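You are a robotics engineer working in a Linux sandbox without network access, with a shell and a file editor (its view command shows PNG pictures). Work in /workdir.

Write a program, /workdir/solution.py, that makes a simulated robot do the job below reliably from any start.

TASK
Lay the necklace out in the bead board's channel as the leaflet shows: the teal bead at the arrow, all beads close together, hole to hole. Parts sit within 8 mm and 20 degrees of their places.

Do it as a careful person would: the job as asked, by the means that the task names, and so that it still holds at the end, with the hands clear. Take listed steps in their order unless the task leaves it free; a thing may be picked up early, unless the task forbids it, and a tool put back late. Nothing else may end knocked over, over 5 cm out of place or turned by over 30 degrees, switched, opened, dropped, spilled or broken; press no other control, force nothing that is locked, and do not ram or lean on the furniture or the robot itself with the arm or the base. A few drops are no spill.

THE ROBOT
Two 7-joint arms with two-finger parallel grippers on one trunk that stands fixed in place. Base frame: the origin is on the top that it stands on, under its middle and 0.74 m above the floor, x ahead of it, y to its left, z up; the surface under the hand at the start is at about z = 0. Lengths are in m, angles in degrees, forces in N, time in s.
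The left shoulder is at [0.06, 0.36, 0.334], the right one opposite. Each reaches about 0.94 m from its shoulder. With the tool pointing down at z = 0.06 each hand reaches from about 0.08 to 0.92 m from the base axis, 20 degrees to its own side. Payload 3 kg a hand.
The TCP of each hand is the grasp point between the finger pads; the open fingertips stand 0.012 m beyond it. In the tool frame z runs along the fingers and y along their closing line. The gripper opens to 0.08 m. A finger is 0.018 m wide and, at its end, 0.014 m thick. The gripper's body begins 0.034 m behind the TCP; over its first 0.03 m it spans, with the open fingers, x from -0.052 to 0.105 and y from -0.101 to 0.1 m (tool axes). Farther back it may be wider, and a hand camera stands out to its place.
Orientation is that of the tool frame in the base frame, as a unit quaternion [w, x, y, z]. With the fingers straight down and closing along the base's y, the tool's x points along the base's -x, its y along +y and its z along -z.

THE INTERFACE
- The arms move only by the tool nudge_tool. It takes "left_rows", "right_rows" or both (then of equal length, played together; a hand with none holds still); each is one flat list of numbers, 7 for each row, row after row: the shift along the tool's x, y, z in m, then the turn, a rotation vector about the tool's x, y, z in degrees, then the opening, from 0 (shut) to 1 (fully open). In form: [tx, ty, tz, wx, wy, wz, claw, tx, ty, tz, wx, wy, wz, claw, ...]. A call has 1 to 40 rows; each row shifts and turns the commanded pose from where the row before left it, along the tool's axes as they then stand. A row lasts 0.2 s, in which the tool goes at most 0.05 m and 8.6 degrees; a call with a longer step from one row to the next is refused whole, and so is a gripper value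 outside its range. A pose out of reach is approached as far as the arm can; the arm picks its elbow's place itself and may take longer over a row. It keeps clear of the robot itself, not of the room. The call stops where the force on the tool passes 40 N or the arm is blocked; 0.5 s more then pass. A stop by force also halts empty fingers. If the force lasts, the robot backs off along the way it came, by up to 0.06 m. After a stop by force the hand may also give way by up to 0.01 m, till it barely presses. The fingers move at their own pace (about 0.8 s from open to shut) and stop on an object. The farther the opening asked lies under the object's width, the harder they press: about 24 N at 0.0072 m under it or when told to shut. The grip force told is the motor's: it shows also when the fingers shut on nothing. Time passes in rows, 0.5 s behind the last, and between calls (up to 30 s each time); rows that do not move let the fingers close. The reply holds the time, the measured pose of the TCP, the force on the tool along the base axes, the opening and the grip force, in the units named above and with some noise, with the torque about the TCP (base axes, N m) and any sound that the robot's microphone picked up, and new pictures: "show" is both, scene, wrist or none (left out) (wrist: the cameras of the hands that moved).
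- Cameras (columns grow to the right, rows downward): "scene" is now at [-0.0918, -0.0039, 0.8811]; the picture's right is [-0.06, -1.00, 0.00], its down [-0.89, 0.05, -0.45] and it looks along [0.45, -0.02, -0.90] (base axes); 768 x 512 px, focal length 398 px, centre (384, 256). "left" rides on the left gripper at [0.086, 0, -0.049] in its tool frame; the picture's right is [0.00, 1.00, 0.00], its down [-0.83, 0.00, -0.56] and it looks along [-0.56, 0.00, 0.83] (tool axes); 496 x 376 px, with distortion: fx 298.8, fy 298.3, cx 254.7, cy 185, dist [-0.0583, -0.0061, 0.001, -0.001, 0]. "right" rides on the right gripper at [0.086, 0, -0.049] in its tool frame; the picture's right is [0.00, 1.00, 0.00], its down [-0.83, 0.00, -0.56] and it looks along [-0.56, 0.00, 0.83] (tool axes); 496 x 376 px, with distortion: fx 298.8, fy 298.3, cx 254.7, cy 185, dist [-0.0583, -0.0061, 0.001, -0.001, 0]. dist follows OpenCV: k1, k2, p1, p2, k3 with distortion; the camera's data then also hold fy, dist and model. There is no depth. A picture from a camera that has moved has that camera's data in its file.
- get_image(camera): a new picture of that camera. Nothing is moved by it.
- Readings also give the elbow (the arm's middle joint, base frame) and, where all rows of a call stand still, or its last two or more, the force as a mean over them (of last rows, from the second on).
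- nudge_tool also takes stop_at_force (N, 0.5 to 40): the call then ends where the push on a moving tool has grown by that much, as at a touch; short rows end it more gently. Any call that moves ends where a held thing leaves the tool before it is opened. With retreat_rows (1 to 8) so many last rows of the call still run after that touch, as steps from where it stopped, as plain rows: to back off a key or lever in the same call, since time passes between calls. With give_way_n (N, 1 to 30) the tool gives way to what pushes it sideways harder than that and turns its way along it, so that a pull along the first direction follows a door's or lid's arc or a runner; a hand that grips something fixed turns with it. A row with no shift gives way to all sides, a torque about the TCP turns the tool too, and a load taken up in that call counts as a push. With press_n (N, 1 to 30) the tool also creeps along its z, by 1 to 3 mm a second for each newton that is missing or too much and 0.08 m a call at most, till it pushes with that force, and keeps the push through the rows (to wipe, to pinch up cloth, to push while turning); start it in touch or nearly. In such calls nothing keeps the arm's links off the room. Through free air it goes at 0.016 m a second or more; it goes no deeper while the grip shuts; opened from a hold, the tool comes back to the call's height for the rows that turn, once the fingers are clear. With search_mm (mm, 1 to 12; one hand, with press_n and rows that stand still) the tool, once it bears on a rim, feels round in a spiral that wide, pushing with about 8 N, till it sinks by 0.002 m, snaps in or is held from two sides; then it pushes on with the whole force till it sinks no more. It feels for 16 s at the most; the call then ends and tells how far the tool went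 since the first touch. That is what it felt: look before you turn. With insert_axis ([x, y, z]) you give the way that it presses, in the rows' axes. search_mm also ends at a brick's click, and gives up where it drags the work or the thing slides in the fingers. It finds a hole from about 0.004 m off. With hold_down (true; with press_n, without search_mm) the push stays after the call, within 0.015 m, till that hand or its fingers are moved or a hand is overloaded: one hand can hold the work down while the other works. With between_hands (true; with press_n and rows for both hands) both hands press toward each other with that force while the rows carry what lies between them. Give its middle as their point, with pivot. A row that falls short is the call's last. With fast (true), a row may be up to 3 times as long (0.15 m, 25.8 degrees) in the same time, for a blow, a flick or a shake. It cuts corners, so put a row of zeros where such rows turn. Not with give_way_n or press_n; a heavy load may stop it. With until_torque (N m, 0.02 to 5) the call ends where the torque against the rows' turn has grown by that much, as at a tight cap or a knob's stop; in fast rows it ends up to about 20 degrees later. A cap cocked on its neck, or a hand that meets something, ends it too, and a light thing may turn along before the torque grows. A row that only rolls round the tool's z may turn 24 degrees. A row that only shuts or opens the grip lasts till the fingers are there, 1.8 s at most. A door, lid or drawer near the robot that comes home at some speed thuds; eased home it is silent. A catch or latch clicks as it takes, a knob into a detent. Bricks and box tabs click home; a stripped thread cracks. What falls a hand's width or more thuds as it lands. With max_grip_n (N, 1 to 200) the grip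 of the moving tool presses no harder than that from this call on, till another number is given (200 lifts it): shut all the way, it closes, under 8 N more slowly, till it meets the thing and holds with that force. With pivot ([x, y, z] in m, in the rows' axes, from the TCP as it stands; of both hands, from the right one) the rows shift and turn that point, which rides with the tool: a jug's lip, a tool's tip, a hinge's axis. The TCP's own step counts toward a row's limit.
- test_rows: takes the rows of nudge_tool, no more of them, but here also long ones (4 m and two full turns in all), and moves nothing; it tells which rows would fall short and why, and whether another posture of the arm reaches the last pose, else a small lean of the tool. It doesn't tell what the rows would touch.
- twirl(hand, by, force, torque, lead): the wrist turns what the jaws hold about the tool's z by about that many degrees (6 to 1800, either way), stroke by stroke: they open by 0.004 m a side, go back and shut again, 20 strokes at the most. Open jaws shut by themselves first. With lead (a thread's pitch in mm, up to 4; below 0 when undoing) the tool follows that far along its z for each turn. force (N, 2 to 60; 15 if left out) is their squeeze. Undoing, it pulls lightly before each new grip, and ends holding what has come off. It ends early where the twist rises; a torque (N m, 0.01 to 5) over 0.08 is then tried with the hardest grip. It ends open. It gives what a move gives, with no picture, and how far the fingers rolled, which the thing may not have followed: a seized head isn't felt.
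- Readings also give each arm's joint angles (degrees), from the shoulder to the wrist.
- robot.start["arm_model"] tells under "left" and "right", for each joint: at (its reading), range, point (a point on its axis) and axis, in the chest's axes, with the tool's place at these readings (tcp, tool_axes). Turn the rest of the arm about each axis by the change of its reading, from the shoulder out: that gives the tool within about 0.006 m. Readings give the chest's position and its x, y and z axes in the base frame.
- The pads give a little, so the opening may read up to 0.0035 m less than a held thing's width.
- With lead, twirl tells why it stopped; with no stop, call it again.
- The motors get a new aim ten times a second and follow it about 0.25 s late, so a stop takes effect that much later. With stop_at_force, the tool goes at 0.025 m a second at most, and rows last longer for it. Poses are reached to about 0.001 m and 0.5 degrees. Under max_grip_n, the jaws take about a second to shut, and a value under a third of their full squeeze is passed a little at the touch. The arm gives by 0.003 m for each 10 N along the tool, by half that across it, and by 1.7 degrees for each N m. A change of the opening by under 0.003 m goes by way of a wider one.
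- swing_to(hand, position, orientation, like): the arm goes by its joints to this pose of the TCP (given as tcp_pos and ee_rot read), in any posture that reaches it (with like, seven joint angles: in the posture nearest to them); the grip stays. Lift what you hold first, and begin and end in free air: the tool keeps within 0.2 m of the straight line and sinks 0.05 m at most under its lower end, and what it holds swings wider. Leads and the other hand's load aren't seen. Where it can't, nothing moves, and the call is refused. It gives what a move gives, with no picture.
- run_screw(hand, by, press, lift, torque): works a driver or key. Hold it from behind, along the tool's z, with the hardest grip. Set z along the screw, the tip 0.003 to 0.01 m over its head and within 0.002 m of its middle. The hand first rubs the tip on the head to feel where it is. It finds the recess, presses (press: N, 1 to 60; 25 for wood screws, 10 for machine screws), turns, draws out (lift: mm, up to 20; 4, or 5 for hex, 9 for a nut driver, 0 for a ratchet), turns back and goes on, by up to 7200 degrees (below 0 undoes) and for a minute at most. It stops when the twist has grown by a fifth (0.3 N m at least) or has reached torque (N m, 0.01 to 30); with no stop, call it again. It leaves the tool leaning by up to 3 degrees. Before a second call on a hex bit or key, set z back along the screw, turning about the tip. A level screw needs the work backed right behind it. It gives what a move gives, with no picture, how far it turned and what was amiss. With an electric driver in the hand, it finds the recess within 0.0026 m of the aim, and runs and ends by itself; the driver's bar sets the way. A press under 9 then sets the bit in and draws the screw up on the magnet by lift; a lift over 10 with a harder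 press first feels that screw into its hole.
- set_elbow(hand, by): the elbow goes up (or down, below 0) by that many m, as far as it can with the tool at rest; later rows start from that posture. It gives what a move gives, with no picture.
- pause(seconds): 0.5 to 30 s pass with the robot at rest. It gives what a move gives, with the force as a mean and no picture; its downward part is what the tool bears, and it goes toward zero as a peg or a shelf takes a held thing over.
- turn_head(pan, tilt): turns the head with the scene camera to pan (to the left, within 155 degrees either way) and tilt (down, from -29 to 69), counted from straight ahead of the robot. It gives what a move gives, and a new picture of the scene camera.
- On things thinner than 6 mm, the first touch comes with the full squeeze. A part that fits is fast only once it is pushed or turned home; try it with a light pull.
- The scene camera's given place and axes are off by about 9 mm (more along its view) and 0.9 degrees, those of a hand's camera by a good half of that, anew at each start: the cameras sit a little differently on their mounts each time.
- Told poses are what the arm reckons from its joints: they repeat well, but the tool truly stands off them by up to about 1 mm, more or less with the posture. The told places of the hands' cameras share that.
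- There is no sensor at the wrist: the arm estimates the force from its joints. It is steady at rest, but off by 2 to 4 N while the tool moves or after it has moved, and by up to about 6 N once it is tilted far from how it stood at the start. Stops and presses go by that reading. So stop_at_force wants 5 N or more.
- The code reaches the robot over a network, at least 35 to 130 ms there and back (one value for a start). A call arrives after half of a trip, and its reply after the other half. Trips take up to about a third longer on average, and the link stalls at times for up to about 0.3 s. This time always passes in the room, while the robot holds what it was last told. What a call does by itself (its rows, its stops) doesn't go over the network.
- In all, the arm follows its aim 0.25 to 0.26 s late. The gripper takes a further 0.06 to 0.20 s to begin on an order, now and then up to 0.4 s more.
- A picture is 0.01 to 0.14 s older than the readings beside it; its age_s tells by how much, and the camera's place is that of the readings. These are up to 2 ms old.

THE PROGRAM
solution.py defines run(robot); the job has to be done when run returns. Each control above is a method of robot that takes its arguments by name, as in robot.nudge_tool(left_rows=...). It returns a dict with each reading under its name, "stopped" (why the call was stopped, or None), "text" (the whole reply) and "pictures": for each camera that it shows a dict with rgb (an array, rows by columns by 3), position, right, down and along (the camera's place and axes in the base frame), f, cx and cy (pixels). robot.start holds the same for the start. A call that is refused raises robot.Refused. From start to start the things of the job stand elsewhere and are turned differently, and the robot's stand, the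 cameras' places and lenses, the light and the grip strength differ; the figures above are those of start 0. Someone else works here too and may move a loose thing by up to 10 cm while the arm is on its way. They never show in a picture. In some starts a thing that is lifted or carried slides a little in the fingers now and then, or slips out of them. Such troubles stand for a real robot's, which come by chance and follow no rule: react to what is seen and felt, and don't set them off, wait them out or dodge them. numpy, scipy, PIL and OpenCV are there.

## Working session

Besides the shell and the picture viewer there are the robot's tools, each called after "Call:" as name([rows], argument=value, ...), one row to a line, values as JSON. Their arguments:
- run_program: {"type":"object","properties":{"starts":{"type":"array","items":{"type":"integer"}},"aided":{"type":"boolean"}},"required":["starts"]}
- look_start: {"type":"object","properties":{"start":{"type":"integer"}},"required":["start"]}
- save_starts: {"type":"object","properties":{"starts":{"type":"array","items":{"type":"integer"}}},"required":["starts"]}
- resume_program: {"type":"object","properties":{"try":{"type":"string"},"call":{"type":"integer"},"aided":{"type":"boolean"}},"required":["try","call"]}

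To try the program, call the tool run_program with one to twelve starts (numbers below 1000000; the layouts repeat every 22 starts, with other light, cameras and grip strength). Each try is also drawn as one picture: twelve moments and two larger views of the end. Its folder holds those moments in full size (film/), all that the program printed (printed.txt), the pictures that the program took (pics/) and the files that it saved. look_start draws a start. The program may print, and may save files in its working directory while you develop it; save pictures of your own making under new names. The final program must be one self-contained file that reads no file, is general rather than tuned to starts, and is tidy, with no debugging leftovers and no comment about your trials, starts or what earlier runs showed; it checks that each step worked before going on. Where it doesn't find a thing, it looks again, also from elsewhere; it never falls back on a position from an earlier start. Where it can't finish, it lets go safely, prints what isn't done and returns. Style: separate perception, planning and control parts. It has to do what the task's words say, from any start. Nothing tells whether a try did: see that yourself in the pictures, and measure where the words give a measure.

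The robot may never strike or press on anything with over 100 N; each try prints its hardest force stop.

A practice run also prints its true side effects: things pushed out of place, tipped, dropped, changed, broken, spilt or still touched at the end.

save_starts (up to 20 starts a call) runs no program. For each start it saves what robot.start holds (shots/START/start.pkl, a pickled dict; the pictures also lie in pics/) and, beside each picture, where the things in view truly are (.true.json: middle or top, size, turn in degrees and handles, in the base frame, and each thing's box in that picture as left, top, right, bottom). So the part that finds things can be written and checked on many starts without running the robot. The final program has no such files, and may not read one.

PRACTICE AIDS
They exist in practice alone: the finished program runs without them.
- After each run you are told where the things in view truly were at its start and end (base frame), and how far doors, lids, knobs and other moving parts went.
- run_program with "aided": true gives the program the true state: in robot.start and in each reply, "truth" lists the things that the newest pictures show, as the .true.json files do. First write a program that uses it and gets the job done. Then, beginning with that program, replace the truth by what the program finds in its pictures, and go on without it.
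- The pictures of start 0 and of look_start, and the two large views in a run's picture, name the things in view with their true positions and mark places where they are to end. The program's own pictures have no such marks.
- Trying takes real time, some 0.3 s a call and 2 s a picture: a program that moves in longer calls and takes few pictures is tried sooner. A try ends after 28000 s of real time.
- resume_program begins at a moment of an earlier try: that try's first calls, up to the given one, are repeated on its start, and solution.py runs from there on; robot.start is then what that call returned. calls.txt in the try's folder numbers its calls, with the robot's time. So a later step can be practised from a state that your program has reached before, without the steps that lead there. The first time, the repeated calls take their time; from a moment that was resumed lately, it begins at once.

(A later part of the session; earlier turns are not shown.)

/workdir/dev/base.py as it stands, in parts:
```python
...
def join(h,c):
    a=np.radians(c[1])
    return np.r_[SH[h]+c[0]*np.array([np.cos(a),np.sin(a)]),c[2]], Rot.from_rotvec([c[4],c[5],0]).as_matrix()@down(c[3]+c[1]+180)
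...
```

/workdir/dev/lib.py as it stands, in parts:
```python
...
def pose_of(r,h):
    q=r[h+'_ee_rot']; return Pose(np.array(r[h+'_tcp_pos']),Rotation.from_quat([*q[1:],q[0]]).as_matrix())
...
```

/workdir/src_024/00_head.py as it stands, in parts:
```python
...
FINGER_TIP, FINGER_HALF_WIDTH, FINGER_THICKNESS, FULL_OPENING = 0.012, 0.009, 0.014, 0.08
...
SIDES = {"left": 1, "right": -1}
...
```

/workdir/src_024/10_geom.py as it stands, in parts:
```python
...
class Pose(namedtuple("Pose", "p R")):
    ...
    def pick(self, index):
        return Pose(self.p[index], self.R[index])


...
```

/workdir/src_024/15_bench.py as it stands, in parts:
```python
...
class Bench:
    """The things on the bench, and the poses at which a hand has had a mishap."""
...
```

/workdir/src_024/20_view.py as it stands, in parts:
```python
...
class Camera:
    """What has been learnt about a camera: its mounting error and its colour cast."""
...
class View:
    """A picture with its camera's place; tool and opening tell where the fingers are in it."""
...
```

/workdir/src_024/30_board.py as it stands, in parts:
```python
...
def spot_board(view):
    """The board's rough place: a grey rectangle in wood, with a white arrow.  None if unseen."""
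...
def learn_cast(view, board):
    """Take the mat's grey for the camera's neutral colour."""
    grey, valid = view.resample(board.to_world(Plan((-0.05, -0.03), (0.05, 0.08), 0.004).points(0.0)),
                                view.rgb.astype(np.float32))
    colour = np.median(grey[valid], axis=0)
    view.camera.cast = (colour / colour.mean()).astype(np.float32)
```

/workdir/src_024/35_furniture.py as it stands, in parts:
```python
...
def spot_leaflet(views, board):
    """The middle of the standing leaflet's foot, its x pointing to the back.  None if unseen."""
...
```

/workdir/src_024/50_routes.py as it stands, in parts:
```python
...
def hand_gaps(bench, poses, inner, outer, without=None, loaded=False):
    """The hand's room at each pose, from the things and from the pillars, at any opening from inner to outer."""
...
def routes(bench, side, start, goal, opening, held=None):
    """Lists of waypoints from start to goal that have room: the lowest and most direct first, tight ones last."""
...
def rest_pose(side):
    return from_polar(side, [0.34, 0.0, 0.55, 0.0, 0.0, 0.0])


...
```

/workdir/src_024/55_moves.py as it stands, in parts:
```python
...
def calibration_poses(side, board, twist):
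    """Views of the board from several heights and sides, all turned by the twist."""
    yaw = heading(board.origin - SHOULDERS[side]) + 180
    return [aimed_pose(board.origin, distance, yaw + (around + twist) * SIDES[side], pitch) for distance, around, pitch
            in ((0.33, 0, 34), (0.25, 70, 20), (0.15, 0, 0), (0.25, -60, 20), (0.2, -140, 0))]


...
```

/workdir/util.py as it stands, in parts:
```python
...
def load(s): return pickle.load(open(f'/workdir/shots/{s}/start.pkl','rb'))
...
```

View /workdir/runs/025_start119/pics/023_scene.png

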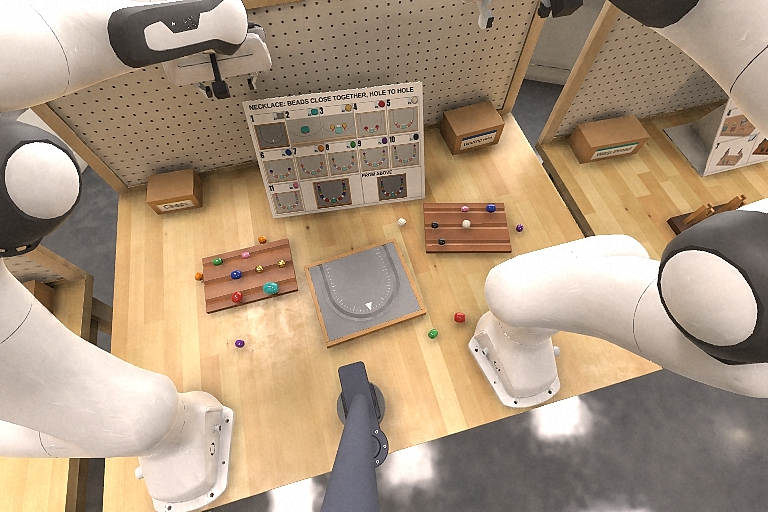

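```bash
cd /workdir; cat src/50_routes.py; sed -n 1,156p src/15_bench.py
```

```text
# =============================================================================
# Planning: room for the hand, reach and routes
# =============================================================================

def balls(xs, ys, zs, radius):
    return np.column_stack(combinations(xs, ys, zs, [radius]))


# The hand as balls (x, y, z, radius) in the tool frame; a finger's y counts from its pad.
FINGER = np.vstack([
    balls(np.linspace(-1, 1, 5) * FINGER_HALF_WIDTH, [0.0, 0.007, FINGER_THICKNESS], [FINGER_TIP], 0.0005),
    balls(np.linspace(-1, 1, 3) * FINGER_HALF_WIDTH, [0.0, 0.015], [0.003], 0.0005),
    balls([-0.0095, 0.0095], [0.0, 0.019], [-0.008], 0.001),
    balls([-0.0105, 0.0105], [0.0, 0.025], [-0.022], 0.001)])
BODY = np.vstack([
    balls([-0.016, 0.016], np.linspace(-0.094, 0.094, 13), [-0.042], 0.011),
    balls([-0.016, 0.016], np.linspace(-0.08, 0.08, 5), [-0.085], 0.024),
    balls([-0.047], [-0.011, 0.0, 0.011], [-0.046, -0.062], 0.007),
    balls([0.093], [-0.009, 0.009], [-0.052], 0.007),
    balls([0.080, 0.095], [0.0], [-0.064], 0.014),
    balls([0.0], [0.0], [-0.13], 0.055),
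    balls([0.0], [0.0], [-0.21, -0.28], 0.075)])
BODY_MARGIN, FINGER_MARGIN = 0.027, 0.0305    # the arm keeps these balls this far from the pillars
HELD_BEAD = balls([0.0], [0.0], [0.006], 0.018)


def hand_gaps(bench, poses, inner, outer, without=None, loaded=False):
    """The hand's room at each pose, from the things and from the pillars, at any opening from inner to outer."""
    finger = np.tile(FINGER, (len(poses.p), 1, 1))
    finger[..., 1] += np.where(FINGER[:, 1] == 0, np.reshape(inner, (-1, 1)), np.reshape(outer, (-1, 1))) / 2
    rest = np.vstack([BODY, HELD_BEAD]) if loaded else BODY
    hand = np.concatenate([finger, finger * [1, -1, 1, 1], np.tile(rest, (len(poses.p), 1, 1))], axis=1)
    points = hand[..., :3] @ poses.R.transpose(0, 2, 1) + poses.p[:, None]
    margins = np.repeat([FINGER_MARGIN, BODY_MARGIN, 0.0], [2 * len(FINGER), len(BODY), loaded])
    own = pillar_distance(points) - hand[..., 3] - margins
    return np.stack([bench.room(points, hand[..., 3], without), own / HEIGHT_DOUBT], -1).min(1)


def hand_room(bench, poses, inner, outer, without=None):
    return hand_gaps(bench, poses, inner, outer, without).min(1)


def to_polar(side, pose):
    """Radius and bearing about the shoulder, height, twist, and the lean as a rotation vector's x and y."""
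    offset = pose.p - SHOULDERS[side]
    bearing = heading(offset)
    fingers = pose.R[..., 2]
    hinge = np.cross(-UP, fingers)
    lean = hinge / np.sinc(np.arccos(np.clip(-fingers[..., 2:], -1, 1)) / np.pi)
    upright = Rotation.from_rotvec(-lean).apply(np.array(pose.R[..., 0]))
    twist = wrap(heading(upright) - bearing - 180 - MID_TWIST[side]) + MID_TWIST[side]
    lean = (lean[..., 0] + 1j * lean[..., 1]) * np.exp(-1j * np.radians(bearing))
    radius = np.hypot(offset[..., 0], offset[..., 1])
    return np.stack([radius, bearing, pose.p[..., 2], twist, lean.real, lean.imag], -1)


def from_polar(side, values):
    radius, bearing, height, twist, lean_x, lean_y = np.moveaxis(np.asarray(values, float), -1, 0)
    place = SHOULDERS[side] * [1, 1, 0] + level(bearing) * radius[..., None] + UP * height[..., None]
    lean = level(bearing) * lean_x[..., None] + level(bearing + 90) * lean_y[..., None]
    return Pose(place, Rotation.from_rotvec(lean).as_matrix() @ tool_axes(twist + bearing + 180, 0.0))


def strain(side, poses):
    """How awkward poses are for an arm: about 0 well inside its reach, infinite outside."""
    fingers = poses.R[..., 2]
    wrist = poses.p - WRIST_BACK * fingers - SHOULDERS[side]
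    outward = unit(wrist * [1, 1, 0])
    wrist = wrist - WRIST_OFFSET * unit(outward - fingers * (outward * fingers).sum(-1, keepdims=True))
    spare = np.minimum((wrist * outward).sum(-1) - WRIST_NEAREST, WRIST_FARTHEST - np.linalg.norm(wrist, axis=-1))
    twist = np.abs(to_polar(side, poses)[..., 3] - MID_TWIST[side]) / TWIST_RANGE
    return np.where((spare > 0) & (twist < 1), np.exp(-np.abs(spare) / 0.025) + twist ** 8, np.inf)


def steps_between(poses):
    """The shifts and turns, each in the tool's axes as they then stand, that lead from pose to pose."""
    before = poses.R[:-1].transpose(0, 2, 1)
    return np.hstack([np.einsum("nij,nj->ni", before, np.diff(poses.p, axis=0)),
                      np.degrees(Rotation.from_matrix(before @ poses.R[1:]).as_rotvec())])


ROW_TURN = 8.0


def sweep(side, waypoints, step=0.04):
    """Poses through the waypoints, a row apart, on arcs about the shoulder."""
    corners = [to_polar(side, pose) for pose in waypoints]
    values = [corners[0]]
    for first, second in zip(corners, corners[1:]):
        probe = steps_between(from_polar(side, np.linspace(first, second, 9)))
        shift, swing = np.linalg.norm(probe.reshape(-1, 2, 3), axis=2).max(0)
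        rows = len(probe) * max(shift / step, swing / ROW_TURN)
        if rows > 1e-4:
            values.extend(np.linspace(first, second, int(np.ceil(rows)) + 1)[1:])
    return from_polar(side, values + values[-1:])


def byways(side, pose):
    """Lists of waypoints to go by next to a pose: none, upright and drawn in, farther ahead, or before the shoulder."""
    radius, bearing, height, twist, *lean = to_polar(side, pose)
    return [[], [from_polar(side, [WRIST_NEAREST + WRIST_OFFSET + 0.01, bearing, height, twist, 0.0, 0.0])],
            [shifted(pose, [0.08, 0.0, 0.0])], [from_polar(side, [radius + 0.02, 0.0, height, twist, *lean])]]


CARRY_HEIGHT, AMPLE_ROOM = 0.072, 3.0


def routes(bench, side, start, goal, opening, held=None):
    """Lists of waypoints from start to goal that have room: the lowest and most direct first, tight ones last."""
    tight = []
    for height in (CARRY_HEIGHT, 0.10, 0.15, 0.22, 0.33):
        ends = [raised(start, height), raised(goal, height)]
        for detour in sorted((out + back for out in byways(side, ends[0]) for back in byways(side, ends[1])), key=len):
            path = sweep(side, [ends[0], *detour, ends[1]], 0.015)
            gaps = hand_gaps(bench, path, opening, opening, held, held is not None)
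            wanted = np.clip(np.minimum(gaps[0], gaps[-1]), [-0.5, -np.inf], AMPLE_ROOM)
            if (gaps >= wanted - 0.3).all():
                yield [ends[0], *detour, ends[1], goal]
            elif (gaps >= np.minimum(wanted - 0.5, 1.0)).all():
                tight.append([ends[0], *detour, ends[1], goal])
    yield from tight


def rest_pose(side):
    return from_polar(side, [0.34, 0.0, 0.55, 0.0, 0.0, 0.0])


def aimed_pose(target, distance, yaw, pitch):
    """The pose whose camera has the target in the middle of its picture."""
    return pose_with(target, CAMERA_MOUNT + distance * CAMERA_SIGHT, tool_axes(yaw, pitch))


# =============================================================================
# What is known of the bench
# =============================================================================

@dataclass(frozen=True)
class Slot:
    """A bead's place in the channel, on the one (way = 1) or the other (-1) side of the arrow."""
    kind: Kind
    way: int

    @property
    def arc(self):
        return self.way * self.kind.place

    @property
    def name(self):
        where = "in the middle" if not self.arc else "on the right" if self.way > 0 else "on the left"
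        return "the %s bead %s" % (self.kind.name, where)

    def centre(self, board):
        return board.to_world(np.append(channel_point(self.arc), SEAT_SLOPE * self.kind.radius - CHANNEL_DEPTH))

    def direction(self, board):
        """The channel's direction here, towards its right end."""
        return level(board.yaw + channel_yaw(self.arc))


SLOTS = [Slot(kind, way) for kind in KINDS for way in ((1, -1) if kind.place else (1,))]
ROW = sorted(SLOTS, key=lambda slot: slot.arc)


@dataclass(eq=False)
class Bead:
    """A bead; its axis is known only after a close look, its slot once it lies there."""
    kind: Kind
    centre: np.ndarray
    axis: np.ndarray = None
    slot: Slot = None

    def distance(self, points):
        offset = points - self.centre
        if self.axis is None:
            return np.linalg.norm(offset, axis=-1) - np.hypot(self.kind.half, self.kind.face) - 0.001
        along = offset @ self.axis
        across = np.linalg.norm(offset - along[..., None] * self.axis, axis=-1)
        return np.maximum(np.abs(along) - self.kind.half, across - girth(self.kind, along))


def girth(kind, along):
    """A bead's radius this far from its waist."""
    return np.sqrt(kind.radius ** 2 - (kind.radius ** 2 - kind.face ** 2) * np.minimum((along / kind.half) ** 2, 1))


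def extent(kind, cosine):
    """How far a bead reaches from its middle in a direction with this cosine to its axis."""
    along, cosine = np.linspace(0, kind.half, 8), np.minimum(np.abs(cosine), 1)[..., None]
    return (along * cosine + girth(kind, along) * np.sqrt(1 - cosine ** 2)).max(-1)


# How far things may be off their supposed places.
HEIGHT_DOUBT, BEAD_DOUBT, EDGE_DOUBT, LEAFLET_DOUBT = 0.0005, 0.0009, 0.002, 0.004


@dataclass
class Bench:
    """The things on the bench, and the poses at which a hand has had a mishap."""
    board: Frame = None
    leaflet: Frame = None
    trays: list = field(default_factory=list)
    beads: list = field(default_factory=list)
    mishaps: list = field(default_factory=list)

    def bead_in(self, slot):
        return next((bead for bead in self.beads if bead.slot == slot), None)

    def empty_slots(self):
        return [slot for slot in SLOTS if not self.bead_in(slot)]

    def set_board(self, board):
        """Take the board to be here, with the placed beads on it."""
        for bead in self.beads:
            if bead.slot:
                bead.centre = board.to_world(self.board.to_local(bead.centre))
                bead.axis = board.axes @ self.board.axes.T @ bead.axis
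        self.board = board

    def slabs(self):
        """The board and the trays: their tops' frames, their half sizes and how much stands out of their tops."""
        board = [(self.board, BOARD_HALF, BOARD_RIDGE)] if self.board else []
        return board + [(tray, TRAY_HALF, 0.0) for tray in self.trays]

    def ground(self, point):
        """The height of what lies under a point."""
        return max([0.0] + [frame.origin[2] for frame, half, _ in self.slabs()
                            if box_distance(frame.to_local(point)[:2], half) < 0])

    def inside_ends(self, y):
        """How far inside the bench's two ends a place is; the board stands about midway between them."""
        return BENCH_HALF_WIDTH - (np.abs(y - self.board.origin[1]) if self.board else np.abs(y) + 0.1)

    def leaflet_distance(self, points):
        """How far points are from the leaflet; until it is found, from anywhere it may stand."""
        if self.leaflet:
            back, aside, up = np.moveaxis(self.leaflet.to_local(points), -1, 0)
        else:
            back, aside, up = points[..., 0] - BACK_HALF, 0.0, points[..., 2]
        front = (up * LEAFLET_RUN - back * LEAFLET_HEIGHT) / np.hypot(LEAFLET_RUN, LEAFLET_HEIGHT)
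        return np.maximum(front, np.maximum(np.abs(aside) - LEAFLET_HALF_WIDTH, up - LEAFLET_HEIGHT))

    def hides(self, point, eye):
        """Whether the leaflet or the robot stands between a point and the eye."""
        line = np.linspace(point, eye, 40)
        return self.leaflet_distance(line).min() < 0 or robot_distance(line).min() < 0

    def room(self, points, radii, without=None):
        """The gap between balls and the things on the bench, as a multiple of the doubt about those."""
        x, y, z = np.moveaxis(points, -1, 0)
        radii = np.broadcast_to(radii, z.shape)
        stores = np.maximum(BACK_ROW - x, z - BACK_ROW_HEIGHT)
        walls = np.maximum(np.minimum(BACK_WALL - x, self.inside_ends(y)), SIDE_WALL_START - x)
        room = (np.minimum(self.leaflet_distance(points), np.minimum(stores, walls)) - radii) / LEAFLET_DOUBT
        room = np.minimum(room, np.minimum((z - radii) / HEIGHT_DOUBT, (robot_distance(points) - radii) / EDGE_DOUBT))
        for frame, half, ridge in self.slabs():
            local = frame.to_local(points)
            beside, above = box_distance(local[..., :2], half) - radii, local[..., 2] - ridge - radii
            room = np.minimum(room, np.maximum(beside / EDGE_DOUBT, above / HEIGHT_DOUBT))
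        low = np.nonzero(z - radii < 0.06)
        for bead in self.beads:
            if bead is not without:
                near = tuple(np.compress(np.hypot(x[low] - bead.centre[0], y[low] - bead.centre[1]) < 0.045, low, 1))
                room[near] = np.minimum(room[near], (bead.distance(points[near]) - radii[near]) / BEAD_DOUBT)
        return room

    def wariness(self, poses):
        """How much poses are like those of earlier mishaps."""
        total = np.zeros(len(poses.p))
        for mishap in self.mishaps:
            turned = np.hypot(line_angle(poses.R[..., 1], mishap.R[:, 1]), line_angle(poses.R[..., 2], mishap.R[:, 2]))
            total += 4 * np.exp(-(np.linalg.norm(poses.p - mishap.p, axis=1) / 0.012) ** 2 - (turned / 20) ** 2)
        return total


def pillar_distance(points):
    """How far points are from the columns under the shoulders and from the head's post."""
    x, y, z = np.moveaxis(points, -1, 0)
    column = np.maximum(np.hypot(x - SHOULDERS["left"][0], np.abs(y) - SHOULDERS["left"][1]) - 0.074, z - 0.4)
    return np.minimum(column, np.hypot(x, y) - 0.03)


def robot_distance(points):
    """How far points are from those pillars and from their feet."""
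    x, y, z = np.moveaxis(points, -1, 0)
    feet = np.minimum(np.maximum(x - 0.08, np.abs(np.abs(y) - SHOULDERS["left"][1]) - 0.097), np.hypot(x, y) - 0.052)
    return np.minimum(pillar_distance(points), np.maximum(feet, z - 0.02))
```

```bash
cd /workdir; cat src/10_geom.py src/35_furniture.py; ls dev; ls shots | tr '\n' ' '
```

```text
# =============================================================================
# Geometry
# =============================================================================

UP = np.array([0.0, 0.0, 1.0])


class Pose(namedtuple("Pose", "p R")):
    """The tool's place and axes, or a whole batch of them."""

    def pick(self, index):
        return Pose(self.p[index], self.R[index])


def unit(v):
    return v / np.linalg.norm(v, axis=-1, keepdims=True)


def wrap(angle):
    return (angle + 180.0) % 360.0 - 180.0


def heading(v):
    return np.degrees(np.arctan2(v[..., 1], v[..., 0]))


def level(yaw):
    """The level unit vector with this heading."""
    yaw = np.radians(yaw)
    return np.stack([np.cos(yaw), np.sin(yaw), np.zeros_like(yaw)], -1)


def turn(vector):
    """The rotation matrix of a rotation vector in degrees."""
    return cv2.Rodrigues(np.radians(np.asarray(vector, float)))[0]


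def turn_between(first, second):
    """The rotation vector, in degrees and in the first frame, that leads to the second."""
    return np.degrees(Rotation.from_matrix(first.T @ second).as_rotvec())


def line_angle(a, b):
    """The angle between two undirected unit vectors."""
    return np.degrees(np.arccos(np.clip(np.abs(a @ b), 0.0, 1.0)))


def tool_axes(yaw, pitch):
    """Fingers down, the camera's side towards yaw; a pitch above 0 lifts the camera's side."""
    yaw, pitch = np.broadcast_arrays(np.asarray(yaw, float), np.radians(pitch))
    ahead, cos, sin = level(yaw), np.cos(pitch)[..., None], np.sin(pitch)[..., None]
    return np.stack([ahead * cos + UP * sin, np.cross(ahead, UP), ahead * sin - UP * cos], -1)


def pose_with(point, in_tool, axes):
    """The tool's pose that has these axes and brings a point of the tool to a point of the room."""
    return Pose(point - np.einsum("...ij,...j->...i", axes, in_tool), axes)


def shifted(pose, shift):
    return Pose(pose.p + shift, pose.R)


def raised(pose, height):
    return shifted(pose, UP * max(height - pose.p[2], 0.0))


def combinations(*choices):
    """One flat array for each list of choices, together holding every combination."""
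    return [values.ravel() for values in np.meshgrid(*choices, indexing="ij")]


def box_distance(local, half):
    """The signed distance of points from a rectangle about the origin."""
    over = np.abs(local) - half
    return np.linalg.norm(np.maximum(over, 0), axis=-1) + np.minimum(over.max(-1), 0)


@dataclass
class Frame:
    """Where a thing that stands level is."""
    origin: np.ndarray
    yaw: float

    @property
    def axes(self):
        return turn([0, 0, self.yaw])

    def to_world(self, points):
        points = np.asarray(points, float)
        return points @ self.axes[:, :points.shape[-1]].T + self.origin

    def to_local(self, points):
        return (np.asarray(points, float) - self.origin) @ self.axes


def channel_point(arc, inset=0.0):
    """Board coordinates at an arc length from the arrow, inset towards the board's middle."""
    arc = np.asarray(arc, float)
    angle = np.clip(arc / BEND_RADIUS, -np.pi / 2, np.pi / 2)
    straight = np.abs(arc) - np.abs(angle) * BEND_RADIUS
    radius = BEND_RADIUS - inset
    return np.stack([radius * np.sin(angle), BEND_CENTRE - radius * np.cos(angle) + straight], -1)


def channel_yaw(arc):
    return np.degrees(np.clip(arc / BEND_RADIUS, -np.pi / 2, np.pi / 2))


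TICK_NUMBERS = np.array([k for k in range(-21, 22) if k])
TICKS = channel_point(TICK_NUMBERS * 0.01, np.where(TICK_NUMBERS % 5 == 0, 0.020, 0.017))



# =============================================================================
# Perception: the leaflet and the trays
# =============================================================================

def spot_leaflet(views, board):
    """The middle of the standing leaflet's foot, its x pointing to the back.  None if unseen."""
    def template(local):
        back, aside = local[..., 0], np.abs(local[..., 1]) - LEAFLET_HALF_WIDTH
        sheet = (back > 0) & (back < 0.04) & (aside < 0)
        return contrast(sheet, (back > -0.02) & (back < 0.04) & (aside < 0.03) & ~sheet)

    plan = Plan((0.3, -0.6), (0.72, 0.6), 0.004)
    evidence = plan_evidence(views, plan, 0.0, greyness)
    evidence[box_distance(board.to_local(plan.points(0.0))[..., :2], BOARD_HALF) < 0.005] = -1
    foot, score = best_rectangle(evidence, plan, template, np.arange(-32, 33, 4), 0.0)
    return foot if score > 0.4 else None


def spot_trays(views):
    """The places of the reddish trays."""
    def template(local):
        distance = box_distance(local, TRAY_HALF)
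        return contrast((distance < 0) & (distance > -0.02), (distance > 0) & (distance < 0.01))

    def redness(tone):
        return np.clip((tone[..., 1] - 0.35 * tone[..., 2] - 0.08) / 0.06, -1, 1)

    plan = Plan((0.0, -0.62), (0.62, 0.62), 0.002)
    evidence = plan_evidence(views, plan, TRAY_HEIGHT, redness)
    trays = []
    while len(trays) < 3:
        tray, score = best_rectangle(evidence, plan, template, np.arange(0, 180, 5), TRAY_HEIGHT)
        if score < 0.5:
            break
        trays.append(tray)
        evidence[box_distance(tray.to_local(plan.points(0.0))[..., :2], TRAY_HALF) < 0] = -1
    return trays
base.py
blobs.pkl
build.py
cal.pkl
cutrun.py
e_10.py
e_14.py
e_81.py
e_blob.py
e_board.py
e_cal.py
e_cal2.py
e_calls.py
e_cast.py
e_edge.py
e_final.py
e_fit.py
e_furn.py
e_joints.py
e_leaf.py
e_mount.py
e_plan.py
e_rev.py
e_rev2.py
e_routes.py
e_show.py
e_slots.py
e_spot.py
e_tone.py
e_tray.py
e_truth.py
e_wall.py
e_wall2.py
ed.py
fitboard.py
fitleaf.py
furn.pkl
kin0.py
layouts.pkl
lib.py
mk_cal.py
mk_rev.py
mk_survey.py
p17.py
p18.py
p19.py
p20.py
p21.py
p22.py
p23.py
p24.py
p25.py
p26.py
p27.py
prep.py
prep9.py
pv.py
rev.pkl
shim.py
show1.py
show2.py
show3.py
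show4.py
show5.py
survey.pkl
t1.py
t2.py
t3.py
t4.py
t5.py
t6.py
t7.py
x006.npy
0 1 10 11 12 13 14 15 16 17 18 19 2 20 21 22 23 24 25 26 27 28 29 3 30 31 32 33 34 35 36 37 38 39 4 5 6 7 8 9 
```

Call:
save_starts(starts=[119])

```text
shots/119: start.pkl, pics/000_scene.true.json, pics/000_right.true.json, pics/000_left.true.json
```

```bash
cd /workdir; cat dev/lib.py | head -60; cat dev/shim.py; sed -n 1,120p src/55_moves.py; python - <<'E'
import pickle,numpy as np,os
for s in sorted(map(int,os.listdir('shots'))):
    st=pickle.load(open(f'shots/{s}/start.pkl','rb'))
    print(s,s%22,np.round(st['left_tcp_pos'],3),np.round(st['left_ee_rot'],2),np.round(st['right_tcp_pos'],3),np.round(st['right_ee_rot'],2))
E
```

```text
import sys,glob,os; sys.path.insert(0,'/workdir')
from util import *
for f in sorted(glob.glob('/workdir/src/*.py')): exec(compile(open(f).read(),f,'exec'))
def mkview(l,cams):
    h=l['hand']; st=l['state']
    if h=='scene': return View(l['pic'],cams[h])
    q=st[h+'_ee_rot']
    return View(l['pic'],cams[h],Pose(np.array(st[h+'_tcp_pos']),Rotation.from_quat([*q[1:],q[0]]).as_matrix()),st[h+'_opening'])
def calls(run):
    out=[]
    with open(f'/workdir/runs/{run}/calls.pkl','rb') as f:
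        while True:
            try: c=pickle.load(f)
            except (EOFError,pickle.UnpicklingError): break
            out.append(c)
    return out
def pic(c,cam=None):
    P=c[2]['pictures']; p=P[cam or next(iter(P))]
    return dict(p,rgb=cv2.imdecode(p['rgb'],1))
def notes(run):
    out=[]
    with open(f'/workdir/runs/{run}/notes.pkl','rb') as f:
        while True:
            try: out.append(pickle.load(f))
            except EOFError: return out
def pose_of(r,h):
    q=r[h+'_ee_rot']; return Pose(np.array(r[h+'_tcp_pos']),Rotation.from_quat([*q[1:],q[0]]).as_matrix())
def view_of(C,v):
    n,h,mount,cast=v; k=n-1
    while not (isinstance(C[k][2],dict) and h+'_tcp_pos' in C[k][2]): k-=1
    return View(pic(C[n]),Camera(mount,cast),pose_of(C[k][2],h),C[k][2][h+'_opening'])
SCORE=[0]
def say(*a): print(*a)


# ---- development shim: logs every call
import pickle as _pickle, time as _time, builtins as _b, traceback as _tb
class _Logger:
    def __init__(s, robot):
        s._r = robot; s.start = robot.start; s.Refused = robot.Refused; s.f = open('calls.pkl', 'wb'); s.n = 0; s.t = 0; s.pics = 0; s.truth = []
        s._put('start', {}, robot.start)
    def _put(s, name, kw, r):
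        if isinstance(r, dict):
            r = dict(r); s.t = r.get('time', s.t); s.truth = r.get('truth') or s.truth
            r['pictures'] = {k: dict(p, rgb=cv2.imencode('.jpg', np.asarray(p['rgb']), [1, 97])[1]) for k, p in (r.get('pictures') or {}).items()}
        _pickle.dump((name, kw, r), s.f); s.f.flush()
    def __getattr__(s, name):
        def call(**kw):
            s.n += 1
            try: r = getattr(s._r, name)(**kw)
            except s._r.Refused as e:
                s._put(name, kw, 'REFUSED ' + str(e)); say('REFUSED', name, e); raise
            s._put(name, kw, r); s.reply = r
            if r.get('stopped'): say('STOPPED', r['stopped'])
            return r
        return call
_LOG = open('log.txt', 'w'); _NOTES = open('notes.pkl', 'wb')
def say(*a):
    with np.printoptions(precision=4, suppress=True):
        _b.print('[%d %.0f]' % (_R.n, _R.t), *a, file=_LOG, flush=True)
_look = Arm.look
def _tagged(self):
    v = _look(self); v.call = _R.n; v.side = self.side; return v
Arm.look = _tagged
def note(what, bead, fit, views, slot=None, bench=None):
    T = [t for t in _R.truth if bead.kind.name in t['name']]
    t = min(T, key=lambda t: np.linalg.norm(t['centre'] - fit.centre), default=None)
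    if t is not None and np.linalg.norm(t['centre'] - fit.centre) > 0.03: t = None
    f = lambda v: '(%.1f %.1f %.1f)' % tuple(v * 1000)
    s = '  ' + ('' if fit.seen else 'UNSEEN ') + '%s %s %s n%d sc %.2f m %.2f d%s' % (what, bead.kind.name, views[-1].side[0], len(views), SCORE[0], fit.margin, f(fit.centre - bead.centre))
    if bead.axis is not None: s += ' da %.0f' % line_angle(fit.axis, bead.axis)
    s += ' el %.0f' % np.degrees(np.arcsin(abs(fit.axis[2])))
    if t: s += ' | err%s yaw %.0f' % (f(fit.centre - t['centre']), (heading(fit.axis) - t['yaw'] + 90) % 180 - 90)
    if slot:
        o = slot.direction(bench.board); d = fit.centre - slot.centre(bench.board)
        s += ' | along %.1f across %.1f angle %.0f' % (d @ o * 1000, np.cross(o, d)[2] * 1000, line_angle(fit.axis, o))
    say(s)
    _pickle.dump(dict(what=what, kind=bead.kind.name, centre=bead.centre, axis=bead.axis, fit=(fit.centre, fit.axis, SCORE[0], fit.margin), truth=t, call=_R.n,
                      views=[(v.call, v.side, v.camera.mount, v.camera.cast) for v in views],
                      slot=slot and (slot.way, slot.centre(bench.board), slot.direction(bench.board))), _NOTES); _NOTES.flush()
SCORE = [0]
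def move_text(m):
    p = lambda P: round(np.degrees(np.arcsin(P.R[2, 0])))
    return '%s g%d r%d k%d a%.0f d%.0f' % (m.side[0], p(m.grasp), p(m.release), round(np.degrees(np.arcsin(abs(m.grip.axis[1])))), m.grip.hold[0] * 1e3, (FINGER_TIP - m.grip.hold[2]) * 1e3)
def note_move(slot, m): say('MOVE', slot.name, '' if m.slot else 'VIA MAT', move_text(m), m.grasp.p)
def note_held(bead, move, view):
    c = view.tool.p + view.tool.R @ move.grip.hold
    T = [t for t in _R.truth if bead.kind.name in t['name'] and np.linalg.norm(t['centre'] - c) < 0.02]
    if T: say('  held truth', ((T[0]['centre'] - c) @ view.tool.R * 1e3).round(1), 'yaw', round((heading(view.tool.R @ move.grip.axis) - T[0]['yaw'] + 90) % 180 - 90))
_calibrate = Job.calibrate
def _calibrate_blind(self, side):
    if 'truth' in _R.start and not getattr(self, '_blind', 0):
        self._blind = 1; _R.turn_head(pan=150, tilt=-25)
    _calibrate(self, side)
Job.calibrate = _calibrate_blind
_withdraw = Job.withdraw
def _withdraw_shown(self):
    r = _withdraw(self)
    if 'truth' in _R.start: _R.turn_head(pan=0, tilt=65)
    say('END', r, 'cpu', _time.process_time()); return r
Job.withdraw = _withdraw_shown
_inner = run
def run(robot):
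    global _R
    _R = _Logger(robot)
    try: _inner(_R)
    except Exception:
        say(_tb.format_exc()); raise


# =============================================================================
# Planning: where to look from, how to take a bead and how to set it down
# =============================================================================

PITCHES = np.r_[-38.0, -35:51:5, 53, 56, 59]
FIRM_DEPTHS = (0.008, 0.006, 0.0045, 0.003)
LOOK_OPENING, RELEASE_GAP, RELEASE_HEIGHT, SLIDE, SHOVE = 0.04, 0.0025, 0.0004, 0.005, 0.025


class Grip(namedtuple("Grip", "hold axis width")):
    """A held bead's middle and axis in the tool frame, and its width between the pads; or a batch of these."""

    def pick(self, index):
        return Grip(self.hold[index], self.axis[index], self.width[index])

    def repeat(self, count):
        return Grip(np.tile(self.hold, (count, 1)), np.tile(self.axis, (count, 1)), np.full(count, self.width))


# opening: that of the fingers on the way down; slot: None for a stop on the mat.
Move = namedtuple("Move", "side grasp opening grip release slot")


def cheapest_first(cost, room_of, group):
    """Costs and indices by rising cost, tight room counting as a cost; only the best of each group."""
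    order = np.argsort(cost)[:np.isfinite(cost).sum()]
    waiting, taken = [], []
    while len(order):
        part, order = order[:300], order[300:]
        part = part[~np.isin(group[part], taken)]
        for index, room in zip(part, room_of(part)):
            if room > -0.7:
                heappush(waiting, (cost[index] + 1.5 * max(2 - room, 0) ** 2, index))
        while waiting and (not len(order) or waiting[0][0] <= cost[order[0]]):
            total, index = heappop(waiting)
            if group[index] not in taken:
                taken.append(group[index])
                yield total, index


def roomy_poses(bench, poses, cost, opening, group):
    """Those of the poses that leave ample room, best first."""
    def room_of(part):
        return np.where(hand_room(bench, poses.pick(part), opening, opening) > AMPLE_ROOM, np.inf, -np.inf)

    return (poses.pick(index) for _, index in cheapest_first(cost, room_of, group))


def upright_strain(side, point):
    """How awkward it is for an arm to work at a point with the fingers straight down."""
    yaw = heading(point - SHOULDERS[side]) + 180 + MID_TWIST[side]
    return np.minimum(strain(side, Pose(point, tool_axes(yaw, 0.0))), 4.0)


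def calibration_poses(side, board, twist):
    """Views of the board from several heights and sides, all turned by the twist."""
    yaw = heading(board.origin - SHOULDERS[side]) + 180
    return [aimed_pose(board.origin, distance, yaw + (around + twist) * SIDES[side], pitch) for distance, around, pitch
            in ((0.33, 0, 34), (0.25, 70, 20), (0.15, 0, 0), (0.25, -60, 20), (0.2, -140, 0))]


def survey_poses(bench, side):
    """Views straight down that cover this arm's part of the bench."""
    sign = SIDES[side]
    spread = sign * (0.5 + (0.3 + bench.inside_ends(0.3 * sign)) / (2 * BENCH_HALF_WIDTH))
    return [pose_with(np.array([x, y * spread, z]), CAMERA_MOUNT, tool_axes(180 + yaw * sign, 34.0)) for x, y, z, yaw in
            ((0.24, 0.42, 0.35, 0), (0.44, 0.36, 0.39, 0), (0.40, 0.08, 0.39, -30), (0.18, 0.14, 0.35, -60))]


def search_points():
    """Points all over the bench, each with the arm that is to look there."""
    return [(side, np.array([x, y * sign, MAT_HEIGHT])) for side, sign in SIDES.items()
            for x in (0.02, 0.22, 0.42) for y in (0.05, 0.25, 0.48)]


def overview_poses(bench, side, target, distance=0.27):
    """Poses, best first, that show a point of the bench and what lies around it."""
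    yaw, pitch = combinations(np.arange(0, 360, 15), (0, 17, 34))
    poses = aimed_pose(target, distance, yaw, pitch)
    hidden = [bench.hides(target, eye) for eye in poses.p + poses.R @ CAMERA_MOUNT]
    cost = np.where(hidden, np.inf, strain(side, poses) - pitch / 25)
    return roomy_poses(bench, poses, cost, FULL_OPENING, yaw // 45)


def viewpoints(bench, side, bead, now, earlier):
    """Poses for a close look at a bead, best first: unlike the earlier views, and into its hole if it is loose."""
    yaw, pitch, back = combinations(np.arange(0, 360, 15), (-20, -10, 0, 15, 30, 45), (0.048, 0.07, 0.11, 0.16))
    poses = pose_with(bead.centre, np.column_stack([0.053 - 0.68 * back, 0 * back, back]), tool_axes(yaw, pitch))
    lines = unit(poses.p + poses.R @ CAMERA_MOUNT - bead.centre)
    sight = bead.centre + lines[:, None] * np.linspace(0.015, 0.11, 20)[:, None]
    cost = (strain(side, poses) + (back - 0.048) / 0.025 + ((pitch + 5) / 30) ** 2
            + np.abs(to_polar(side, poses)[:, 3] - to_polar(side, now)[3]) / 200)
    for share in (0.3, 0.6, 0.9):
        cost += bench.room(sight, share * bead.kind.radius, bead).min(1) < 0
    if bead.axis is not None:
        cost += np.abs(lines @ bead.axis) * (4 if bead.slot else -2)
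    for view in earlier:
        cost += 6 * np.maximum(1 - line_angle(lines, unit(view.place - bead.centre)) / 50, 0)
    return roomy_poses(bench, poses, cost, LOOK_OPENING, yaw)


class Grasps:
    """The ways in which an arm can take a bead, and what speaks against each.

    A depth is how far the fingertips go past the bead's middle; an aside is how far that is off the pads' middle.
    """

    def __init__(self, bench, side, bead, depths, asides):
        self.bench, self.side, self.bead = bench, side, bead
        yaws, pitches = combinations(heading(bead.axis) + np.arange(0, 360, 10), PITCHES)
        rough = pose_with(bead.centre, 0.006 * UP, tool_axes(yaws, pitches))
        stances = np.flatnonzero(np.isfinite(strain(side, rough)))
        self.stance, aside, depth, gap = combinations(stances, asides, depths, (0.006, 0.003))
        axes = tool_axes(yaws[self.stance], pitches[self.stance])
        hold, axis = np.column_stack([aside, 0 * aside, FINGER_TIP - depth]), bead.axis @ axes
        self.grips = Grip(hold, axis, 2 * extent(bead.kind, axis[:, 1]))
        self.poses = pose_with(bead.centre, hold, axes)
        self.opening = self.grips.width + 2 * gap
0 0 [0.564 0.065 0.279] [ 0. -0.  1.  0.] [ 0.507 -0.317  0.33 ] [ 0. -0.  1.  0.]
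1 1 [0.459 0.339 0.323] [0. 0. 1. 0.] [ 0.54  -0.049  0.277] [0. 0. 1. 0.]
2 2 [0.614 0.193 0.244] [-0. -0.  1.  0.] [ 0.623 -0.291  0.33 ] [0. 0. 1. 0.]
3 3 [0.58  0.312 0.334] [0. 0. 1. 0.] [ 0.541 -0.188  0.333] [0. 0. 1. 0.]
4 4 [0.55  0.103 0.247] [0. 0. 1. 0.] [ 0.559 -0.281  0.346] [0. 0. 1. 0.]
5 5 [0.532 0.265 0.344] [0. 0. 1. 0.] [ 0.503 -0.163  0.298] [ 0. -0.  1.  0.]
6 6 [0.621 0.243 0.345] [0. 0. 1. 0.] [ 0.553 -0.273  0.349] [0. 0. 1. 0.]
7 7 [0.543 0.395 0.258] [-0.  0.  1.  0.] [ 0.683 -0.113  0.288] [0. 0. 1. 0.]
8 8 [0.58  0.311 0.288] [0. 0. 1. 0.] [ 0.557 -0.207  0.286] [0. 0. 1. 0.]
9 9 [0.534 0.168 0.28 ] [ 0. -0.  1.  0.] [ 0.473 -0.294  0.314] [0. 0. 1. 0.]
10 10 [0.663 0.044 0.347] [ 0. -0.  1.  0.] [ 0.358 -0.416  0.275] [ 0. -0.  1.  0.]
11 11 [0.493 0.422 0.329] [0. 0. 1. 0.] [ 0.585 -0.054  0.265] [-0.  0.  1.  0.]
12 12 [0.518 0.213 0.259] [0. 0. 1. 0.] [ 0.604 -0.252  0.299] [0. 0. 1. 0.]
13 13 [0.455 0.388 0.313] [0. 0. 1. 0.] [ 0.585 -0.13   0.348] [0. 0. 1. 0.]
14 14 [0.54  0.146 0.278] [0. 0. 1. 0.] [ 0.531 -0.259  0.282] [0. 0. 1. 0.]
15 15 [0.544 0.209 0.298] [0. 0. 1. 0.] [ 0.517 -0.306  0.344] [0. 0. 1. 0.]
16 16 [0.532 0.338 0.343] [ 0. -0.  1.  0.] [ 0.538 -0.195  0.326] [0. 0. 1. 0.]
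17 17 [0.506 0.456 0.351] [ 0. -0.  1.  0.] [ 0.595 -0.065  0.312] [0. 0. 1. 0.]
18 18 [0.461 0.234 0.323] [ 0. -0.  1.  0.] [ 0.531 -0.176  0.271] [-0. -0.  1.  0.]
19 19 [0.494 0.266 0.272] [0. 0. 1. 0.] [ 0.553 -0.17   0.279] [0. 0. 1. 0.]
20 20 [0.669 0.052 0.273] [-0.  0.  1.  0.] [ 0.447 -0.388  0.295] [0. 0. 1. 0.]
21 21 [0.507 0.2   0.293] [0. 0. 1. 0.] [ 0.492 -0.225  0.332] [0. 0. 1. 0.]
22 0 [0.48  0.067 0.243] [ 0. -0.  1. -0.] [ 0.417 -0.323  0.287] [ 0. -0.  1.  0.]
23 1 [0.517 0.35  0.243] [0. 0. 1. 0.] [ 0.558 -0.048  0.338] [0. 0. 1. 0.]
24 2 [0.634 0.224 0.248] [ 0. -0.  1. -0.] [ 0.502 -0.234  0.274] [-0.  0.  1.  0.]
25 3 [0.552 0.21  0.307] [0. 0. 1. 0.] [ 0.52  -0.202  0.248] [0. 0. 1. 0.]
26 4 [0.592 0.172 0.296] [ 0. -0.  1.  0.] [ 0.538 -0.278  0.281] [ 0. -0.  1.  0.]
27 5 [0.524 0.397 0.295] [0. 0. 1. 0.] [ 0.5   -0.169  0.258] [0. 0. 1. 0.]
28 6 [0.598 0.19  0.309] [0. 0. 1. 0.] [ 0.619 -0.266  0.253] [ 0. -0.  1.  0.]
29 7 [0.519 0.426 0.255] [-0.  0.  1.  0.] [ 0.513 -0.063  0.261] [-0.  0.  1.  0.]
30 8 [0.598 0.243 0.331] [0. 0. 1. 0.] [ 0.632 -0.241  0.324] [0. 0. 1. 0.]
31 9 [0.593 0.103 0.249] [ 0. -0.  1.  0.] [ 0.572 -0.385  0.324] [ 0.  0.  1. -0.]
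32 10 [0.622 0.036 0.344] [0. 0. 1. 0.] [ 0.467 -0.42   0.284] [0. 0. 1. 0.]
33 11 [0.473 0.39  0.313] [-0.  0.  1.  0.] [ 0.579 -0.067  0.334] [0. 0. 1. 0.]
34 12 [0.57  0.211 0.25 ] [ 0.  0.  1. -0.] [ 0.591 -0.286  0.297] [0. 0. 1. 0.]
35 13 [0.486 0.463 0.286] [0. 0. 1. 0.] [ 0.566 -0.045  0.345] [0. 0. 1. 0.]
36 14 [0.513 0.195 0.346] [0. 0. 1. 0.] [ 0.472 -0.275  0.283] [0. 0. 1. 0.]
37 15 [0.592 0.213 0.308] [0. 0. 1. 0.] [ 0.57  -0.309  0.325] [-0. -0.  1.  0.]
38 16 [0.53  0.245 0.28 ] [0. 0. 1. 0.] [ 0.636 -0.263  0.289] [ 0. -0.  1.  0.]
39 17 [0.518 0.428 0.245] [0. 0. 1. 0.] [ 0.624 -0.117  0.292] [0. 0. 1. 0.]
119 9 [0.663 0.111 0.319] [0. 0. 1. 0.] [ 0.605 -0.338  0.337] [0. 0. 1. 0.]
```

```bash
cd /workdir; cat > dev/e_start.py <<'E'
from lib import *
def first(s, verbose=True):
    st=pickle.load(open(f'/workdir/shots/{s}/start.pkl','rb'))
    view=View(st['pictures']['scene'],Camera())
    bench=Bench()
    board=spot_board(view)
    if board:
        learn_cast(view,board); bench.board,bench.leaflet=board,spot_leaflet([view],board)
    out=[]
    for side in SIDES:
        P=pose_of(st,side)
        g=hand_gaps(bench,P.pick(np.newaxis),FULL_OPENING,FULL_OPENING)[0,0]
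        n=[int(next(routes(bench,side,P,q,FULL_OPENING),None) is not None) for q in ([rest_pose(side)]+(calibration_poses(side,board,0) if board else []))]
        out.append('%s p%s gap %.1f routes %s'%(side[0],P.p.round(3),g,''.join(map(str,n))))
    return '%d L%d board %d leaf %d  '%(s,s%22,bool(board),bool(bench.leaflet))+' | '.join(out)
if __name__=='__main__':
    from multiprocessing import Pool
    S=[int(a) for a in sys.argv[1:]] or sorted(map(int,os.listdir('/workdir/shots')))
    with Pool(4) as p:
        for l in p.imap(first,S): print(l,flush=True)
E
cd dev; nproc; time python e_start.py 119 7 10 20 2 24
```

```text
2
119 L9 board 1 leaf 1  l p[0.663 0.111 0.319] gap -1.9 routes 000000 | r p[ 0.605 -0.338  0.337] gap 12.5 routes 111111
7 L7 board 1 leaf 1  l p[0.543 0.395 0.258] gap 27.8 routes 111111 | r p[ 0.683 -0.113  0.288] gap -6.9 routes 000000
10 L10 board 1 leaf 1  l p[0.663 0.044 0.347] gap -2.1 routes 000000 | r p[ 0.358 -0.416  0.275] gap 48.6 routes 111111
20 L20 board 1 leaf 1  l p[0.669 0.052 0.273] gap -3.8 routes 000000 | r p[ 0.447 -0.388  0.295] gap 40.6 routes 111111
2 L2 board 1 leaf 1  l p[0.614 0.193 0.244] gap 10.0 routes 111111 | r p[ 0.623 -0.291  0.33 ] gap 7.9 routes 111111
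24 L2 board 1 leaf 1  l p[0.634 0.224 0.248] gap 5.3 routes 111111 | r p[ 0.502 -0.234  0.274] gap 18.9 routes 111111
real	0m4.159s
user	0m7.590s
sys	0m0.208s
```

Call:
save_starts(starts=[200,201,202,203,204,205,206,207,208,209,210,211,212,213,214,215,216,217,218,219])

```text
shots/200: start.pkl, pics/000_scene.true.json, pics/000_right.true.json, pics/000_left.true.json
shots/201: start.pkl, pics/000_scene.true.json, pics/000_right.true.json, pics/000_left.true.json
shots/202: start.pkl, pics/000_scene.true.json, pics/000_right.true.json, pics/000_left.true.json
shots/203: start.pkl, pics/000_scene.true.json, pics/000_right.true.json, pics/000_left.true.json
shots/204: start.pkl, pics/000_scene.true.json, pics/000_right.true.json, pics/000_left.true.json
shots/205: start.pkl, pics/000_scene.true.json, pics/000_right.true.json, pics/000_left.true.json
shots/206: start.pkl, pics/000_scene.true.json, pics/000_right.true.json, pics/000_left.true.json
shots/207: start.pkl, pics/000_scene.true.json, pics/000_right.true.json, pics/000_left.true.json
shots/208: start.pkl, pics/000_scene.true.json, pics/000_right.true.json, pics/000_left.true.json
shots/209: start.pkl, pics/000_scene.true.json, pics/000_right.true.json, pics/000_left.true.json
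shots/210: start.pkl, pics/000_scene.true.json, pics/000_right.true.json, pics/000_left.true.json
shots/211: start.pkl, pics/000_scene.true.json, pics/000_right.true.json, pics/000_left.true.json
shots/212: start.pkl, pics/000_scene.true.json, pics/000_right.true.json, pics/000_left.true.json
shots/213: start.pkl, pics/000_scene.true.json, pics/000_right.true.json, pics/000_left.true.json
shots/214: start.pkl, pics/000_scene.true.json, pics/000_right.true.json, pics/000_left.true.json
shots/215: start.pkl, pics/000_scene.true.json, pics/000_right.true.json, pics/000_left.true.json
shots/216: start.pkl, pics/000_scene.true.json, pics/000_right.true.json, pics/000_left.true.json
shots/217: start.pkl, pics/000_scene.true.json, pics/000_right.true.json, pics/000_left.true.json
shots/218: start.pkl, pics/000_scene.true.json, pics/000_right.true.json, pics/000_left.true.json
shots/219: start.pkl, pics/000_scene.true.json, pics/000_right.true.json, pics/000_left.true.json
```

Call:
save_starts(starts=[220,221,222,223,224,225,226,227,228,229,230,231,232,233,234,235,236,237,238,239])

```text
shots/220: start.pkl, pics/000_scene.true.json, pics/000_right.true.json, pics/000_left.true.json
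shots/221: start.pkl, pics/000_scene.true.json, pics/000_right.true.json, pics/000_left.true.json
shots/222: start.pkl, pics/000_scene.true.json, pics/000_right.true.json, pics/000_left.true.json
shots/223: start.pkl, pics/000_scene.true.json, pics/000_right.true.json, pics/000_left.true.json
shots/224: start.pkl, pics/000_scene.true.json, pics/000_right.true.json, pics/000_left.true.json
shots/225: start.pkl, pics/000_scene.true.json, pics/000_right.true.json, pics/000_left.true.json
shots/226: start.pkl, pics/000_scene.true.json, pics/000_right.true.json, pics/000_left.true.json
shots/227: start.pkl, pics/000_scene.true.json, pics/000_right.true.json, pics/000_left.true.json
shots/228: start.pkl, pics/000_scene.true.json, pics/000_right.true.json, pics/000_left.true.json
shots/229: start.pkl, pics/000_scene.true.json, pics/000_right.true.json, pics/000_left.true.json
shots/230: start.pkl, pics/000_scene.true.json, pics/000_right.true.json, pics/000_left.true.json
shots/231: start.pkl, pics/000_scene.true.json, pics/000_right.true.json, pics/000_left.true.json
shots/232: start.pkl, pics/000_scene.true.json, pics/000_right.true.json, pics/000_left.true.json
shots/233: start.pkl, pics/000_scene.true.json, pics/000_right.true.json, pics/000_left.true.json
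shots/234: start.pkl, pics/000_scene.true.json, pics/000_right.true.json, pics/000_left.true.json
shots/235: start.pkl, pics/000_scene.true.json, pics/000_right.true.json, pics/000_left.true.json
shots/236: start.pkl, pics/000_scene.true.json, pics/000_right.true.json, pics/000_left.true.json
shots/237: start.pkl, pics/000_scene.true.json, pics/000_right.true.json, pics/000_left.true.json
shots/238: start.pkl, pics/000_scene.true.json, pics/000_right.true.json, pics/000_left.true.json
shots/239: start.pkl, pics/000_scene.true.json, pics/000_right.true.json, pics/000_left.true.json
```

Call:
save_starts(starts=[240,241,242,243,244,245,246,247,248,249,250,251,252,253,254,255,256,257,258,259])

```text
shots/240: start.pkl, pics/000_scene.true.json, pics/000_right.true.json, pics/000_left.true.json
shots/241: start.pkl, pics/000_scene.true.json, pics/000_right.true.json, pics/000_left.true.json
shots/242: start.pkl, pics/000_scene.true.json, pics/000_right.true.json, pics/000_left.true.json
shots/243: start.pkl, pics/000_scene.true.json, pics/000_right.true.json, pics/000_left.true.json
shots/244: start.pkl, pics/000_scene.true.json, pics/000_right.true.json, pics/000_left.true.json
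shots/245: start.pkl, pics/000_scene.true.json, pics/000_right.true.json, pics/000_left.true.json
shots/246: start.pkl, pics/000_scene.true.json, pics/000_right.true.json, pics/000_left.true.json
shots/247: start.pkl, pics/000_scene.true.json, pics/000_right.true.json, pics/000_left.true.json
shots/248: start.pkl, pics/000_scene.true.json, pics/000_right.true.json, pics/000_left.true.json
shots/249: start.pkl, pics/000_scene.true.json, pics/000_right.true.json, pics/000_left.true.json
shots/250: start.pkl, pics/000_scene.true.json, pics/000_right.true.json, pics/000_left.true.json
shots/251: start.pkl, pics/000_scene.true.json, pics/000_right.true.json, pics/000_left.true.json
shots/252: start.pkl, pics/000_scene.true.json, pics/000_right.true.json, pics/000_left.true.json
shots/253: start.pkl, pics/000_scene.true.json, pics/000_right.true.json, pics/000_left.true.json
shots/254: start.pkl, pics/000_scene.true.json, pics/000_right.true.json, pics/000_left.true.json
shots/255: start.pkl, pics/000_scene.true.json, pics/000_right.true.json, pics/000_left.true.json
shots/256: start.pkl, pics/000_scene.true.json, pics/000_right.true.json, pics/000_left.true.json
shots/257: start.pkl, pics/000_scene.true.json, pics/000_right.true.json, pics/000_left.true.json
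shots/258: start.pkl, pics/000_scene.true.json, pics/000_right.true.json, pics/000_left.true.json
shots/259: start.pkl, pics/000_scene.true.json, pics/000_right.true.json, pics/000_left.true.json
```

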